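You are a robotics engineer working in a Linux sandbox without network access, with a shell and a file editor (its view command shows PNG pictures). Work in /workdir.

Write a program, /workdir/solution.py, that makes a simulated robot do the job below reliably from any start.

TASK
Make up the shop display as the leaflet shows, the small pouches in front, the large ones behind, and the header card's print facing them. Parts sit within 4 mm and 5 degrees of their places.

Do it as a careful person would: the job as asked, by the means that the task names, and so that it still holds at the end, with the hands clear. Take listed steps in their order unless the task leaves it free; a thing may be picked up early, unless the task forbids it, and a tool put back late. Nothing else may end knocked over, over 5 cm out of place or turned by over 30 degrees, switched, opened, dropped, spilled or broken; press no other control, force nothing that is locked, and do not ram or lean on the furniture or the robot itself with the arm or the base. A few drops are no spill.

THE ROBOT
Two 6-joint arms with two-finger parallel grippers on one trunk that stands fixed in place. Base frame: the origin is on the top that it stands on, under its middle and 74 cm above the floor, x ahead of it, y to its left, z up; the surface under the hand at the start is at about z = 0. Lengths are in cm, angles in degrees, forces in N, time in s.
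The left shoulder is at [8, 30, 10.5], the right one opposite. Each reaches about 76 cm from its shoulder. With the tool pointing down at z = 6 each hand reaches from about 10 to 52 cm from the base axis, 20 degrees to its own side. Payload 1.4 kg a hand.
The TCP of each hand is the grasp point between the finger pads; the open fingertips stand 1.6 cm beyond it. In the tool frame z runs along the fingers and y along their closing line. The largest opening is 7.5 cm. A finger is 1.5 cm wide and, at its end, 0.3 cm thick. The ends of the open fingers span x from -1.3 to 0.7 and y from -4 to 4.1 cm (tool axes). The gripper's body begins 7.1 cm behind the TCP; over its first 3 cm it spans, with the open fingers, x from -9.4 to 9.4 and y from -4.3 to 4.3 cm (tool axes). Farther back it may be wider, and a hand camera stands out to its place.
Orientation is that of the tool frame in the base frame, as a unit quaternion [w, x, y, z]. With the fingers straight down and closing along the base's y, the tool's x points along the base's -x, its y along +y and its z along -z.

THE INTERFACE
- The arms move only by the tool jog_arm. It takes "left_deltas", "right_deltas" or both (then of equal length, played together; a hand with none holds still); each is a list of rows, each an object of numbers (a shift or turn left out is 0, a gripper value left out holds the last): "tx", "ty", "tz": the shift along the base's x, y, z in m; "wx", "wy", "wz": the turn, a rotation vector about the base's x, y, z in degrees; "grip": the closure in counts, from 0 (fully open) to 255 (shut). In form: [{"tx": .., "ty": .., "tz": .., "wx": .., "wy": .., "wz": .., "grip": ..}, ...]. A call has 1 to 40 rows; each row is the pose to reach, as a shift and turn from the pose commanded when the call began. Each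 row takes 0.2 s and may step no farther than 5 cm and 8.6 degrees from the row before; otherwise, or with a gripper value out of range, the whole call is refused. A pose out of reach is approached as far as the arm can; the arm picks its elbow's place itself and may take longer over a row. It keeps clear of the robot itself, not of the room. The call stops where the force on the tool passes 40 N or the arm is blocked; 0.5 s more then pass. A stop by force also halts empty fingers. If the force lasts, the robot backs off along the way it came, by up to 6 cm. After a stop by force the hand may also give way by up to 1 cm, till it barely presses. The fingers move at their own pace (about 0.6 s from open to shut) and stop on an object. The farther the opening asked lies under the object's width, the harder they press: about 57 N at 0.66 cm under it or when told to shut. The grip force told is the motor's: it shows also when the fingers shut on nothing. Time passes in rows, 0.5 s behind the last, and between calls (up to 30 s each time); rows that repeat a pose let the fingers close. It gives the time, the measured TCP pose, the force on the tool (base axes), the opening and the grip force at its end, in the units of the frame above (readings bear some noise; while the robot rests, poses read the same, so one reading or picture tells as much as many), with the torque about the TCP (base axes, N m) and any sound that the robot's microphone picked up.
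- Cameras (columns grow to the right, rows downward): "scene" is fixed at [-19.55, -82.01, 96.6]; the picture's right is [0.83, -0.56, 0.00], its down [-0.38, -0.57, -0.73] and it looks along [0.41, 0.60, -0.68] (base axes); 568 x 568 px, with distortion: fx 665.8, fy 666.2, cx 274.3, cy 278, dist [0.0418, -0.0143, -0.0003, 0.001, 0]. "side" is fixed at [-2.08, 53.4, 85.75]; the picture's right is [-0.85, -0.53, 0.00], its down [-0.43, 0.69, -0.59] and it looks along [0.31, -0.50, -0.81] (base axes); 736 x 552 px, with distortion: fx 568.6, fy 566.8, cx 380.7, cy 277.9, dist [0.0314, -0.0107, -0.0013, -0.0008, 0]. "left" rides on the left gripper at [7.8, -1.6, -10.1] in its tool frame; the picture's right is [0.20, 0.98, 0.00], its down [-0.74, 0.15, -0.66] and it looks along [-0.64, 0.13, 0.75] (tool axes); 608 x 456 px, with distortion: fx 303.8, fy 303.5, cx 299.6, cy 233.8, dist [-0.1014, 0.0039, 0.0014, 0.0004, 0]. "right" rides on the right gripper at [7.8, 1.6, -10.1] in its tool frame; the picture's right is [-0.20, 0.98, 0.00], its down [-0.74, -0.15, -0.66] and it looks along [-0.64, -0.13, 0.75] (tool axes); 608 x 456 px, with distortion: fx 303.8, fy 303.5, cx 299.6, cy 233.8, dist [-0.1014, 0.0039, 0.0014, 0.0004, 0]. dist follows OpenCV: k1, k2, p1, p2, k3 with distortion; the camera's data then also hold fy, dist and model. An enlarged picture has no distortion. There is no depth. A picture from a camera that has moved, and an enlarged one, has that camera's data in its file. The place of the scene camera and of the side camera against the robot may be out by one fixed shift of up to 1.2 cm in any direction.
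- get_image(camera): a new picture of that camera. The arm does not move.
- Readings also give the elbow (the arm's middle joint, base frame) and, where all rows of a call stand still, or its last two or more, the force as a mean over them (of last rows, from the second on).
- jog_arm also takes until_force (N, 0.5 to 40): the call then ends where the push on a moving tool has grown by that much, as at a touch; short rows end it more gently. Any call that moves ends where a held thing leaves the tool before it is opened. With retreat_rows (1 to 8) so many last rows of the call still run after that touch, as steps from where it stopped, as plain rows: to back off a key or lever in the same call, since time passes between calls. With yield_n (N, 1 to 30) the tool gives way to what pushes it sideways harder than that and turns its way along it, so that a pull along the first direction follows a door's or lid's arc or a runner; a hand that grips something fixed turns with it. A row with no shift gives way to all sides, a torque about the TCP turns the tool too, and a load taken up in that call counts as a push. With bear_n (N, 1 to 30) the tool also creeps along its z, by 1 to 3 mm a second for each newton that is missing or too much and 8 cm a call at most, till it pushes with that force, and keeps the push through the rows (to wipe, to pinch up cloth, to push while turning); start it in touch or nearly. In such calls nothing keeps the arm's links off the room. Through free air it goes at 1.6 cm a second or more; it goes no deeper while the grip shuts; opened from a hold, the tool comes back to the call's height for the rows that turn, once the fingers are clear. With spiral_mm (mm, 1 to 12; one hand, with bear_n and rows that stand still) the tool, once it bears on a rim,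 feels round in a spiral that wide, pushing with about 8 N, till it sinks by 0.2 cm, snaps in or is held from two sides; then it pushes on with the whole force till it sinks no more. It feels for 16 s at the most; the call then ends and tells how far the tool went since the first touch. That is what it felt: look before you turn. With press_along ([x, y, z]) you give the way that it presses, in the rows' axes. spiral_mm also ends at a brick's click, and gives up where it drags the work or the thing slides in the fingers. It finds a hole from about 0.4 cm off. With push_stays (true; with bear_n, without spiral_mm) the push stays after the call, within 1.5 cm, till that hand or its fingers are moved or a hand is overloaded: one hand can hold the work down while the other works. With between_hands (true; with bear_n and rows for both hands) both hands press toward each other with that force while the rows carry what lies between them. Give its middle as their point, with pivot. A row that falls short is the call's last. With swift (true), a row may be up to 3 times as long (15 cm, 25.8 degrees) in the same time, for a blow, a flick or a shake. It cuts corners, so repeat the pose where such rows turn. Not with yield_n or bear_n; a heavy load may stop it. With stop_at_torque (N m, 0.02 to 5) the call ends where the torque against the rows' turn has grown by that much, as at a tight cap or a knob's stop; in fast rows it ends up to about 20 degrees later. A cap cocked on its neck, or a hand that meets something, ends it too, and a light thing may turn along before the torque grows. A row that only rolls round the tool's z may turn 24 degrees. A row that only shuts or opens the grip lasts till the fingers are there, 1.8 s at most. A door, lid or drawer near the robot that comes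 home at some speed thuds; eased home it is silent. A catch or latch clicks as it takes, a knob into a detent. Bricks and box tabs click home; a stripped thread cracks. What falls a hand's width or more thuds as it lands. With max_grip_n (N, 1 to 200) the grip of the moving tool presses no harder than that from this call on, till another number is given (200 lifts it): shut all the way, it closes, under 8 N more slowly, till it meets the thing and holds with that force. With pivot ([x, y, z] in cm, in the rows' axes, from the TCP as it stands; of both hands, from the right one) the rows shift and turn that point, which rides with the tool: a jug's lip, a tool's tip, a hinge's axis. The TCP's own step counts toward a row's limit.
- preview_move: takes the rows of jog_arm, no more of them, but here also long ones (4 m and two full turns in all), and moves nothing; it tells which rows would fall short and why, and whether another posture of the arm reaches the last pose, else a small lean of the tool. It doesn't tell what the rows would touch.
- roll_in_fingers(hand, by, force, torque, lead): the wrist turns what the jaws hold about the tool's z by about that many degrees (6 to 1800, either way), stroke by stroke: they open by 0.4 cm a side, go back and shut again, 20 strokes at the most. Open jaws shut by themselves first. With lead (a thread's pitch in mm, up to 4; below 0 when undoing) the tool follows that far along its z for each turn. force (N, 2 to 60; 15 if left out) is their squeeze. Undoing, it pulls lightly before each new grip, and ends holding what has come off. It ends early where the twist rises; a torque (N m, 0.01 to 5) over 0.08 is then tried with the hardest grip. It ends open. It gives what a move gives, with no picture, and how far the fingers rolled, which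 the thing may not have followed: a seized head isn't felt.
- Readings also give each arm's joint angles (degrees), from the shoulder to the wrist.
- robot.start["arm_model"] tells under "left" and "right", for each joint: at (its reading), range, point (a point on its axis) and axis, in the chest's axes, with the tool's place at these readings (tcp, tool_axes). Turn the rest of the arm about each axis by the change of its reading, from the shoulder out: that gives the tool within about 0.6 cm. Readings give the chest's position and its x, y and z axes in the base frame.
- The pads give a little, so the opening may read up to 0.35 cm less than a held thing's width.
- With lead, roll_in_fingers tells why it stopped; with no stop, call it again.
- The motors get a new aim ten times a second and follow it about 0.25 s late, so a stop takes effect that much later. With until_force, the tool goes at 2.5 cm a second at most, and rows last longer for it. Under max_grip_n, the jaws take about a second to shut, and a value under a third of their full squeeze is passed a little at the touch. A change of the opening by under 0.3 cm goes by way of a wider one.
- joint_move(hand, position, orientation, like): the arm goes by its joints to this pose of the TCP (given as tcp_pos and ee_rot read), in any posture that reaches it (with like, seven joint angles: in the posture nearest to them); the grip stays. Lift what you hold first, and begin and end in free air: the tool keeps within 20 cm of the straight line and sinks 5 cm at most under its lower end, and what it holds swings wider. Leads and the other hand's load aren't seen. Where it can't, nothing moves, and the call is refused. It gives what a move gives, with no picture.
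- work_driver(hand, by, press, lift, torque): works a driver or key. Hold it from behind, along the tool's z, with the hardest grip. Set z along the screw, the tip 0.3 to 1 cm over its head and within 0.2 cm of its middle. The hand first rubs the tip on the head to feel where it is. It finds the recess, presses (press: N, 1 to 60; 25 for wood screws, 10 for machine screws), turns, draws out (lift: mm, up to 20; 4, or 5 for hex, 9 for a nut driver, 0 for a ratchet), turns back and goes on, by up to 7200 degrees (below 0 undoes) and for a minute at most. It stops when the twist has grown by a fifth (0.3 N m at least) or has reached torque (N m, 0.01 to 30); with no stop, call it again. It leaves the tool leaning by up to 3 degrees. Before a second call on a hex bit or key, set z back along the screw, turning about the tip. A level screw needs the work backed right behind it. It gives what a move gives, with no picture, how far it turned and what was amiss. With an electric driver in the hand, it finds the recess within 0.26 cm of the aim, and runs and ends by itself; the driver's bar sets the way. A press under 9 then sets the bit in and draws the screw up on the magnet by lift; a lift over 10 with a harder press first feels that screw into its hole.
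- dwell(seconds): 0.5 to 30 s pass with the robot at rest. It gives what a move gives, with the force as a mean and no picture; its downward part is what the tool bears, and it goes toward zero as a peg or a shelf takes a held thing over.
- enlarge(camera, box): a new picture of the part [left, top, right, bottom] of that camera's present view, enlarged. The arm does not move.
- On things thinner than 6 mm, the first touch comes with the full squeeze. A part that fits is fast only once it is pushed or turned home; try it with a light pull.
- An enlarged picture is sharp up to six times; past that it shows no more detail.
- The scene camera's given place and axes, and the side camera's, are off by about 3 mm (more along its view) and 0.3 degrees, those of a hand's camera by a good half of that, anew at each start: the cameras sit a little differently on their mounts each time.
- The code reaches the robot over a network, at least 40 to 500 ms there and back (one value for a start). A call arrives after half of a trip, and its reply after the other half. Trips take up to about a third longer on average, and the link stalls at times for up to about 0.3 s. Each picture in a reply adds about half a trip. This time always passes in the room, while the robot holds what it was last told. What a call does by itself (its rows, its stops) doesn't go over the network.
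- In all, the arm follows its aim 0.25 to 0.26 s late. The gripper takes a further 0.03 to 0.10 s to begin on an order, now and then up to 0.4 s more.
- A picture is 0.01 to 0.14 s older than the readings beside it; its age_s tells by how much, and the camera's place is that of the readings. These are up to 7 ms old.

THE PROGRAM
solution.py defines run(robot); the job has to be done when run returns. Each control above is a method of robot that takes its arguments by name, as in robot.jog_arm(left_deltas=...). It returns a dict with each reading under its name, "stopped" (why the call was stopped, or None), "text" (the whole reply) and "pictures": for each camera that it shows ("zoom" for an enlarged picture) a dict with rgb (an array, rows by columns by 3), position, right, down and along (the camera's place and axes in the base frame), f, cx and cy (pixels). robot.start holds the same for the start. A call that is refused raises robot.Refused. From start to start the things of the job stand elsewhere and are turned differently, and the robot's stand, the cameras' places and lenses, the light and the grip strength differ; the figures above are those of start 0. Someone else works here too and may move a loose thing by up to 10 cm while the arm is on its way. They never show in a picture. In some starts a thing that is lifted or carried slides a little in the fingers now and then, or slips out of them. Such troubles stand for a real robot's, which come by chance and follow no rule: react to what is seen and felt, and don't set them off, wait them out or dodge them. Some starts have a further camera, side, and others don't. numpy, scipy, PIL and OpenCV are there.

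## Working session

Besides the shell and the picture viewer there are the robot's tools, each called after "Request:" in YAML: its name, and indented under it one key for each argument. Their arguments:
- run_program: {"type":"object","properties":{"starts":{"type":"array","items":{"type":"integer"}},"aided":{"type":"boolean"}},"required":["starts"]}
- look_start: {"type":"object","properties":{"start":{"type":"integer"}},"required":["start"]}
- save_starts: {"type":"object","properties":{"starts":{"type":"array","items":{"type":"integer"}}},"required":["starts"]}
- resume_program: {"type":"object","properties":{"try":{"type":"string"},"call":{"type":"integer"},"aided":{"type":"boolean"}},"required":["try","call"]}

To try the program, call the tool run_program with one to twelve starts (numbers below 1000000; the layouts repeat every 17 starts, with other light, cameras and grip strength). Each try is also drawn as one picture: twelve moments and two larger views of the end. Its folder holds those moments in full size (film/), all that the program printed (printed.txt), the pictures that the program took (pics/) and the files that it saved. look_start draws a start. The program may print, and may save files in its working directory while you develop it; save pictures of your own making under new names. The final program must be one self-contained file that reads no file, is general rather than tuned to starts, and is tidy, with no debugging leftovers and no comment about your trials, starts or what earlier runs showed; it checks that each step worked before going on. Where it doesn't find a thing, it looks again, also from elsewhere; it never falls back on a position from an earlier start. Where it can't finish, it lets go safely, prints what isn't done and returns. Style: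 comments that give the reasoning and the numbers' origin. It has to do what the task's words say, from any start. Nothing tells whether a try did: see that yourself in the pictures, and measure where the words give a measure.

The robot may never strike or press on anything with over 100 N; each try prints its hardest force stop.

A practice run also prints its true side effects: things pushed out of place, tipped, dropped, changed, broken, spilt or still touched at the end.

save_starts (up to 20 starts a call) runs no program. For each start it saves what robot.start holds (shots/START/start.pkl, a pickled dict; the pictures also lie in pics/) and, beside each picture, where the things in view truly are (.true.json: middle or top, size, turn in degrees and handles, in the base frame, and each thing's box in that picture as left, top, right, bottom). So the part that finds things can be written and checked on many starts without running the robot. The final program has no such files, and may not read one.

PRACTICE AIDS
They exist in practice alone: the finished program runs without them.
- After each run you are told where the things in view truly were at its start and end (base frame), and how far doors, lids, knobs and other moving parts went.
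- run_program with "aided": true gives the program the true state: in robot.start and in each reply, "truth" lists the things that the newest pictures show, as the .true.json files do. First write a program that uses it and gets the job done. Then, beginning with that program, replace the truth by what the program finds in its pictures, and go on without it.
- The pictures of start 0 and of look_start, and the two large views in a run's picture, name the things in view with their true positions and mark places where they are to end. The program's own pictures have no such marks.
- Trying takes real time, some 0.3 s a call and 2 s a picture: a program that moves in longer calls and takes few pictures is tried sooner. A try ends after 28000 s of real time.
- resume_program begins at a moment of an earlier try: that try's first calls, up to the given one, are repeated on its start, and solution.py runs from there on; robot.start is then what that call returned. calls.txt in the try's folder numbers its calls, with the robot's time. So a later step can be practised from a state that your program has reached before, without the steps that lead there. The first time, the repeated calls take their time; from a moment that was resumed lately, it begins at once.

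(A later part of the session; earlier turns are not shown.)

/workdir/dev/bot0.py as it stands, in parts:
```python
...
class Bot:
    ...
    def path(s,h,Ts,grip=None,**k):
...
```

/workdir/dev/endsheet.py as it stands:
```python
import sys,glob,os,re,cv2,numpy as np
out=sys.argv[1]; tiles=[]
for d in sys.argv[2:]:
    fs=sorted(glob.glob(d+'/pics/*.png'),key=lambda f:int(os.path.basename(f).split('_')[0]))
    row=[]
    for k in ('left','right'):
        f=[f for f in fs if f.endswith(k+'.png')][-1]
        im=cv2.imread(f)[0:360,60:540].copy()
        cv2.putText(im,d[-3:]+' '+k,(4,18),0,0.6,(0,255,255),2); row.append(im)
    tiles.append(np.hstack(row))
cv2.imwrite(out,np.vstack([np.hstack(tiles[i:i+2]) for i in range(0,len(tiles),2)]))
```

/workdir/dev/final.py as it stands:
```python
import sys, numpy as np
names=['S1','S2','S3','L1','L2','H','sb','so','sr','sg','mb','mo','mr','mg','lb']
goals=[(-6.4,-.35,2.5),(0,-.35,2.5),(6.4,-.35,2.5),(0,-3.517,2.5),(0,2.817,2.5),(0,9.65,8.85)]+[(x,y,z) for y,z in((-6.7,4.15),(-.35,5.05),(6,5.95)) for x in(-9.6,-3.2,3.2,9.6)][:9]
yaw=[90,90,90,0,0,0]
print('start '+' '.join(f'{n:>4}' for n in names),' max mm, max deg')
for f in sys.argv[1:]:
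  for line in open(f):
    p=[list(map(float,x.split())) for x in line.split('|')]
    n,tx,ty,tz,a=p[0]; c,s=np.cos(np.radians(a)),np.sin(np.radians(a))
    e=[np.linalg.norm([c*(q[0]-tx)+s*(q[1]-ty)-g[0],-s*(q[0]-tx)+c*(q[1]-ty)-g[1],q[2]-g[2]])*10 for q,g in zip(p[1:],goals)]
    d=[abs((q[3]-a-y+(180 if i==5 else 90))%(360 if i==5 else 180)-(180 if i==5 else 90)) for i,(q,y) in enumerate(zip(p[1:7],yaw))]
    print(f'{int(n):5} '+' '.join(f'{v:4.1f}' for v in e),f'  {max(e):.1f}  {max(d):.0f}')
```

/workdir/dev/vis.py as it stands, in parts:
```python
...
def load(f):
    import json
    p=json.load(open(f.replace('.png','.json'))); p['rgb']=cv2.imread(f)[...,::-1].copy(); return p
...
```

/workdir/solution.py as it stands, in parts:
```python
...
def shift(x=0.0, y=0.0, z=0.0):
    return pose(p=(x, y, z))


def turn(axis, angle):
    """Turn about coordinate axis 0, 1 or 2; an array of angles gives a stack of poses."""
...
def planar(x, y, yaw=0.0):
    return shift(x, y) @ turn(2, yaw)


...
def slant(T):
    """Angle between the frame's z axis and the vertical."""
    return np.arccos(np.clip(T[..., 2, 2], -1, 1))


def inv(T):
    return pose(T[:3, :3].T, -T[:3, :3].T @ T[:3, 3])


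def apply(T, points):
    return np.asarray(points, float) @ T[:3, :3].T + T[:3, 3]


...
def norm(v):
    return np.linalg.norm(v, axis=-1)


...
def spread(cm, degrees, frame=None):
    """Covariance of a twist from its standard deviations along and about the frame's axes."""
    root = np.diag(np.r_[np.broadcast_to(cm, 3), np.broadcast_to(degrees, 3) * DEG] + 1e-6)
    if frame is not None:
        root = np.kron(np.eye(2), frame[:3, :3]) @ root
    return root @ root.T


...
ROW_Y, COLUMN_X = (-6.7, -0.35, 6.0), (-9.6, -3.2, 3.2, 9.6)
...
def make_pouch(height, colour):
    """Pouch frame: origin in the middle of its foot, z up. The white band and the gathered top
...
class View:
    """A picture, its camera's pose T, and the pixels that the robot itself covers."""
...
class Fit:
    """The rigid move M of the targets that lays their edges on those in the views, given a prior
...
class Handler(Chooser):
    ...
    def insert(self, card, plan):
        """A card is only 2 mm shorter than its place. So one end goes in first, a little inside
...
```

View /workdir/w/final/a.png

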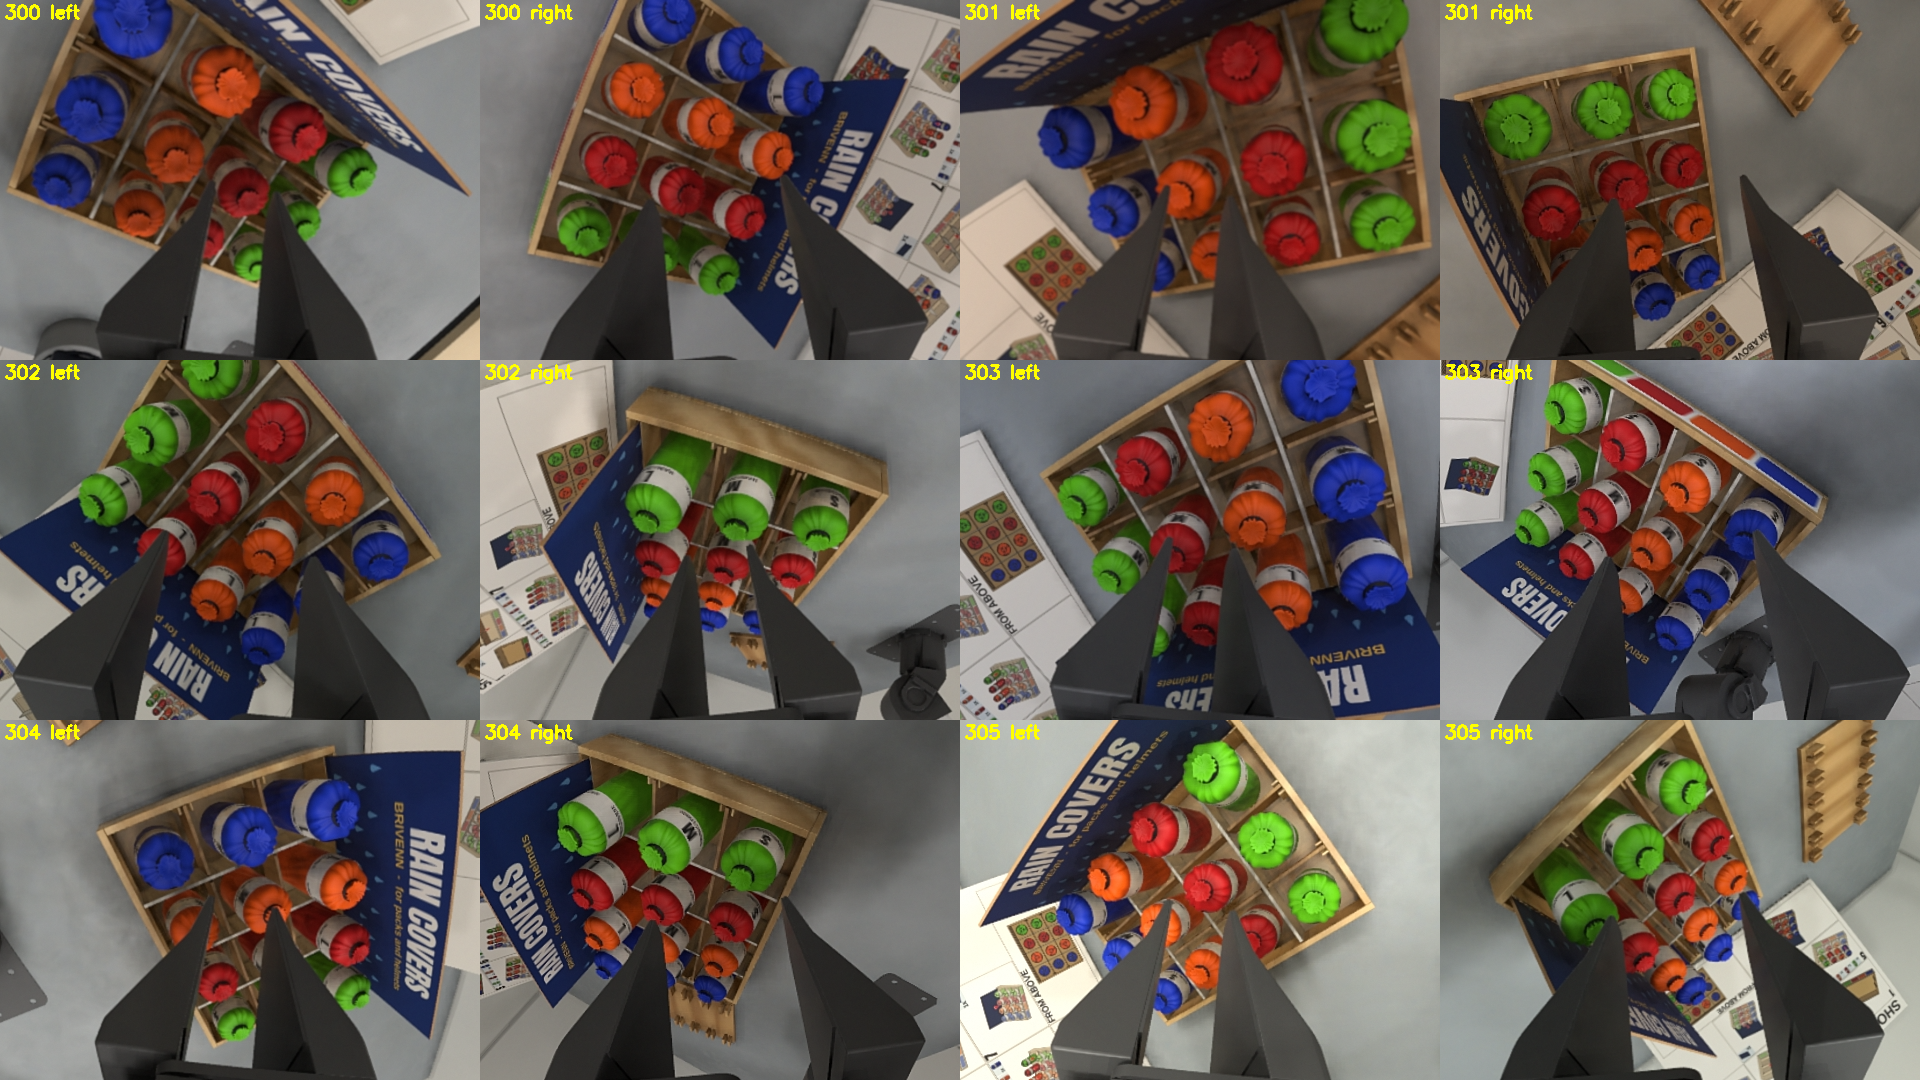

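View /workdir/w/final/b.png

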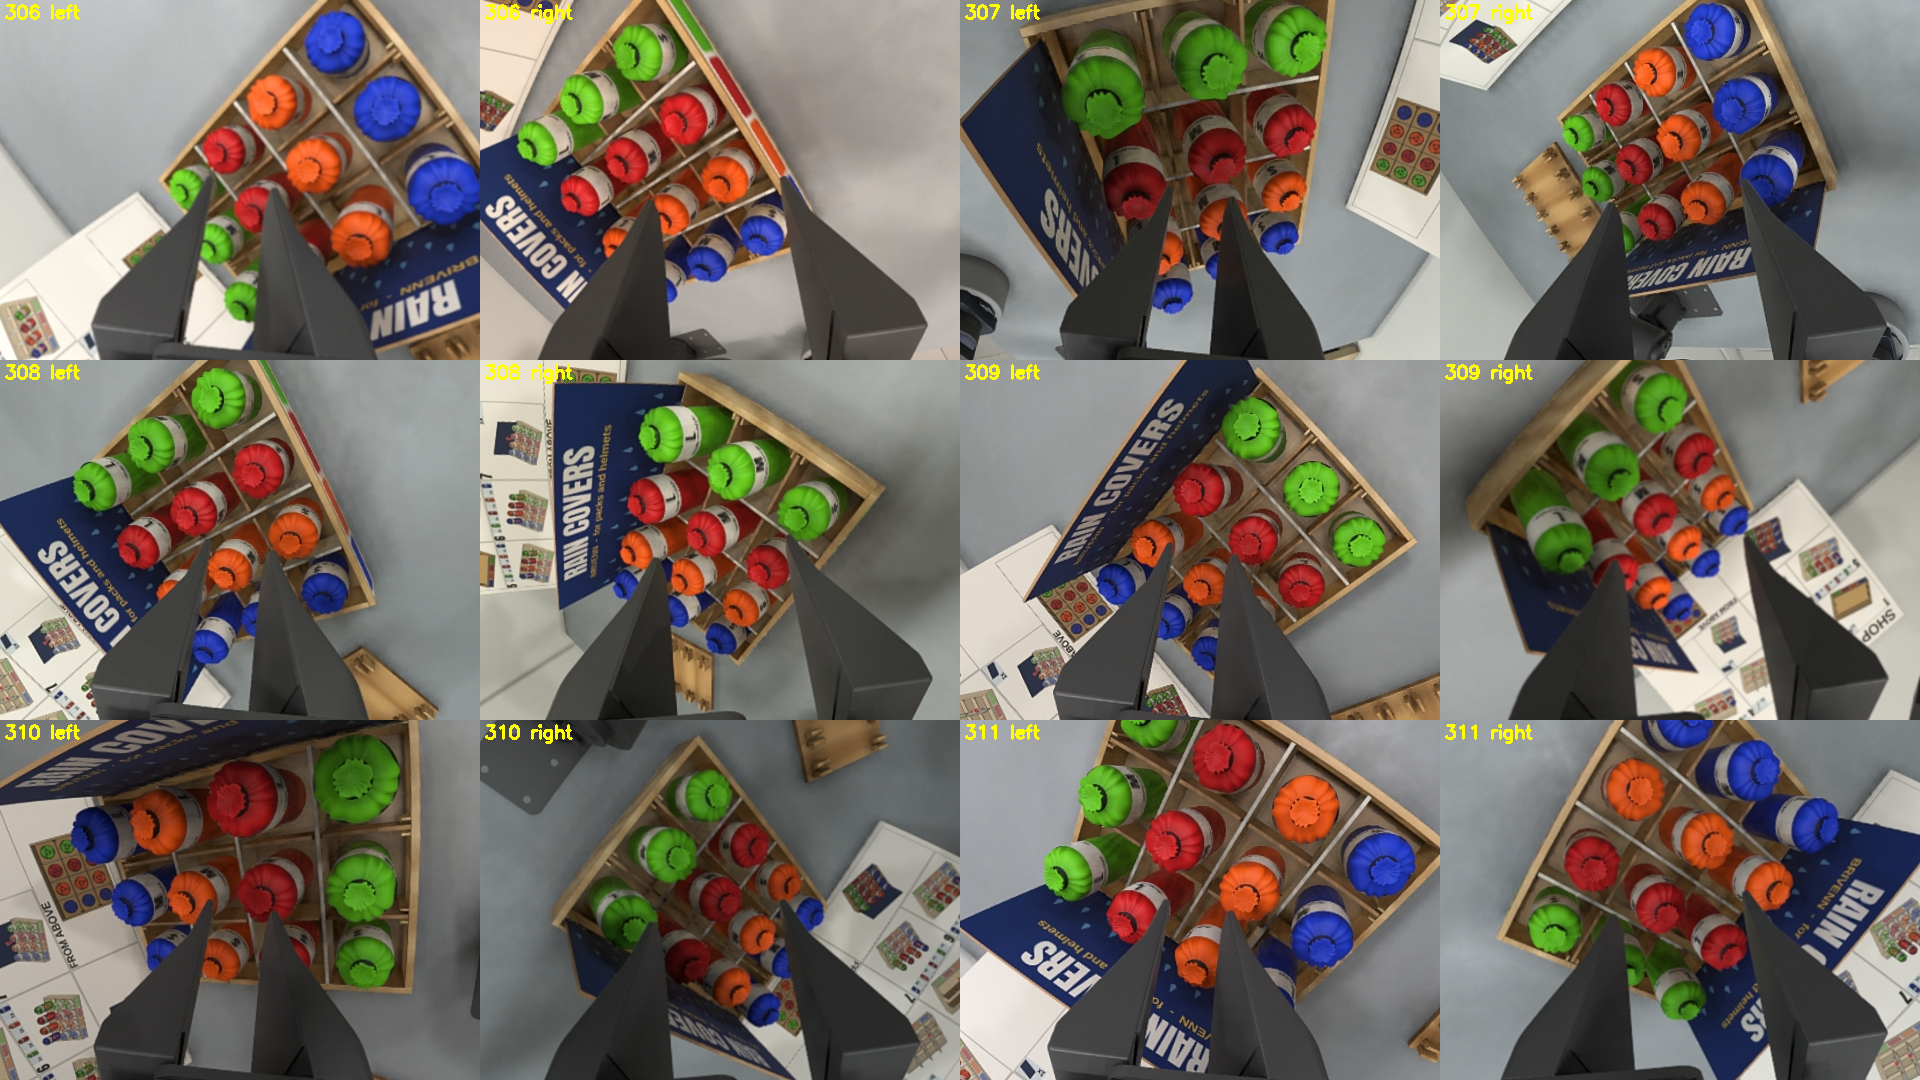

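```bash
cd /workdir; cat > dev/measure_end.py <<'EOF'
"""Measure all 12 pouches in the last pictures of unaided tries; the nine with reported truth check the method."""
import sys,glob,os,json,numpy as np,cv2
sys.path.insert(0,'/workdir')
import solution as S
run=sys.argv[1]; errs=[]; worst=0
for line in open(f'w/final/{run}.txt'):
    p=[list(map(float,x.split())) for x in line.split('|')]
    n,tx,ty,tz,a=p[0]; d=f'runs/{run}_start{int(n)}'
    T=S.planar(tx,ty,a*S.DEG)
    cards=[(S.SHORT,T@S.shift(x,S.ROW_Y[1],S.FLOOR)@S.turn(2,np.pi/2)) for x in S.CROSS_X]+[(S.LONG,T@S.shift(0,y,S.FLOOR)) for y in S.GUIDE_Y]
    head=[(S.HEADER,T@S.shift(0,S.SLOT_Y,S.FLOOR))]
    pouch=[(S.make_pouch(h,c),T@S.shift(x,y,S.FLOOR)) for h,y in zip(S.POUCH_HEIGHTS,S.ROW_Y) for c,x in zip(S.COLOURS,S.COLUMN_X)]
    goals=[P.copy() for _,P in pouch]
    fs=sorted(glob.glob(d+'/pics/*.png'),key=lambda f:int(os.path.basename(f).split('_')[0]))
    use=[[f for f in fs if f.endswith(k+'.png')][-1] for k in('left','right')]+[f for f in fs[-2:] if 'zoom' in f]
    views=[]
    for f in use:
        j=json.load(open(f[:-3]+'json')); j['rgb']=cv2.imread(f)[...,::-1].copy()
        v=S.View(j); hand='zoom' not in f
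        if hand:
            dark=(v.smooth.max(2)-v.smooth.min(2)<14)&(v.smooth.max(2)<95)
            v.covered=cv2.dilate(cv2.morphologyEx(dark.astype(np.uint8),cv2.MORPH_OPEN,np.ones((9,9))),np.ones((7,7)))
        best=None; T0=v.T.copy()
        for trial in range(4):
            v.T=T0.copy()
            for cm,deg in ([(1.5,4),(0.7,2),(0.3,0.7)] if hand else [(1.0,0.4),(0.3,0.15)]):
                fit=S.Fit([v],[(S.TRAY,T)]+cards+head+pouch,[],v.eye,S.spread(cm,deg)); v.T=S.inv(fit.M)@v.T
            if best is None or fit.share>best[0]: best=(fit.share,v.T.copy())
            if fit.share>0.55: break
        v.T=best[1]
        fit=S.Fit([v],[(S.TRAY,T)]+cards,head+pouch,v.eye,S.spread(0.15,0.3),False); v.T=S.inv(fit.M)@v.T
        if best[0]>0.4: views.append(v)
    for _ in range(2):
        out=[]
        for i,(s,P) in enumerate(pouch):
            fit=S.Fit(views,[(s,P)],[(S.TRAY,T)]+cards+head+pouch[:i]+pouch[i+1:],P[:3,3],S.spread((0.3,0.3,0.05),(1,1,0)))
            pouch[i]=(s,fit.M@P); mid=S.UP*s.high[2]/2
            out.append((S.apply(pouch[i][1],mid),S.apply(goals[i],mid),S.slant(pouch[i][1])/S.DEG,fit.share))
    e=[S.norm(o[0]-np.array(q))*10 for o,q in zip(out,p[7:])]; errs+=e
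    off=[S.norm(o[0]-o[1])*10 for o in out[9:]]; worst=max(worst,*off)
    print(int(n),len(views),'views | large o/r/g off mm',np.round(off,1),'lean',np.round([o[2] for o in out[9:]],1),'fit',np.round([o[3] for o in out[9:]],2),'| method error on 9 known: max %.1f'%max(e),flush=True)
print('method error median %.1f 95%% %.1f ; worst unreported %.1f'%(np.median(errs),np.percentile(errs,95),worst))
EOF
timeout 550 python dev/measure_end.py 032
```

```text
300 4 views | large o/r/g off mm [1.1 0.3 0.7] lean [0.2 0.3 0.3] fit [0.63 0.75 0.82] | method error on 9 known: max 0.9
301 4 views | large o/r/g off mm [0.9 1.5 1.9] lean [0.3 0.2 0.3] fit [0.86 0.72 0.71] | method error on 9 known: max 1.7
302 4 views | large o/r/g off mm [2.1 1.6 0.5] lean [0.3 0.2 0.2] fit [0.9  0.89 0.96] | method error on 9 known: max 1.2
303 4 views | large o/r/g off mm [0.9 1.  0.2] lean [0.3 0.2 0.4] fit [0.98 0.83 0.84] | method error on 9 known: max 1.6
304 4 views | large o/r/g off mm [0.6 1.1 0.3] lean [0.2 0.1 0.1] fit [0.91 0.87 0.92] | method error on 9 known: max 1.6
305 4 views | large o/r/g off mm [1.3 1.9 1.2] lean [0.2 0.1 0.1] fit [0.8  0.74 0.84] | method error on 9 known: max 1.5
306 4 views | large o/r/g off mm [1.  1.3 0.7] lean [0.2 0.2 0.3] fit [0.86 0.89 0.94] | method error on 9 known: max 1.5
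307 4 views | large o/r/g off mm [1.5 0.5 0.2] lean [0.2 0.  0.2] fit [0.91 0.87 0.87] | method error on 9 known: max 1.7
308 4 views | large o/r/g off mm [1.5 0.9 1.3] lean [0.3 0.2 0.1] fit [0.91 0.93 0.94] | method error on 9 known: max 1.4
309 4 views | large o/r/g off mm [2.3 1.1 1.6] lean [0.4 0.3 0.2] fit [0.91 0.87 0.89] | method error on 9 known: max 1.2
310 4 views | large o/r/g off mm [2.  1.2 0.2] lean [0.4 0.1 0.1] fit [0.87 0.88 0.97] | method error on 9 known: max 1.2
311 4 views | large o/r/g off mm [0.8 1.  0.8] lean [0.3 0.2 0.3] fit [0.93 0.71 0.64] | method error on 9 known: max 1.0
method error median 1.0 95% 1.5 ; worst unreported 2.3
```

```bash
cd /workdir
n=0; m=0; for d in shots/*/; do n=$((n+1)); ls $d/pics/*side*.png >/dev/null 2>&1 && m=$((m+1)); done; echo "$m of $n saved starts have a side camera"; cmp solution.py runs/032_start300/solution.py && echo same
```

```text
137 of 137 saved starts have a side camera
same
```

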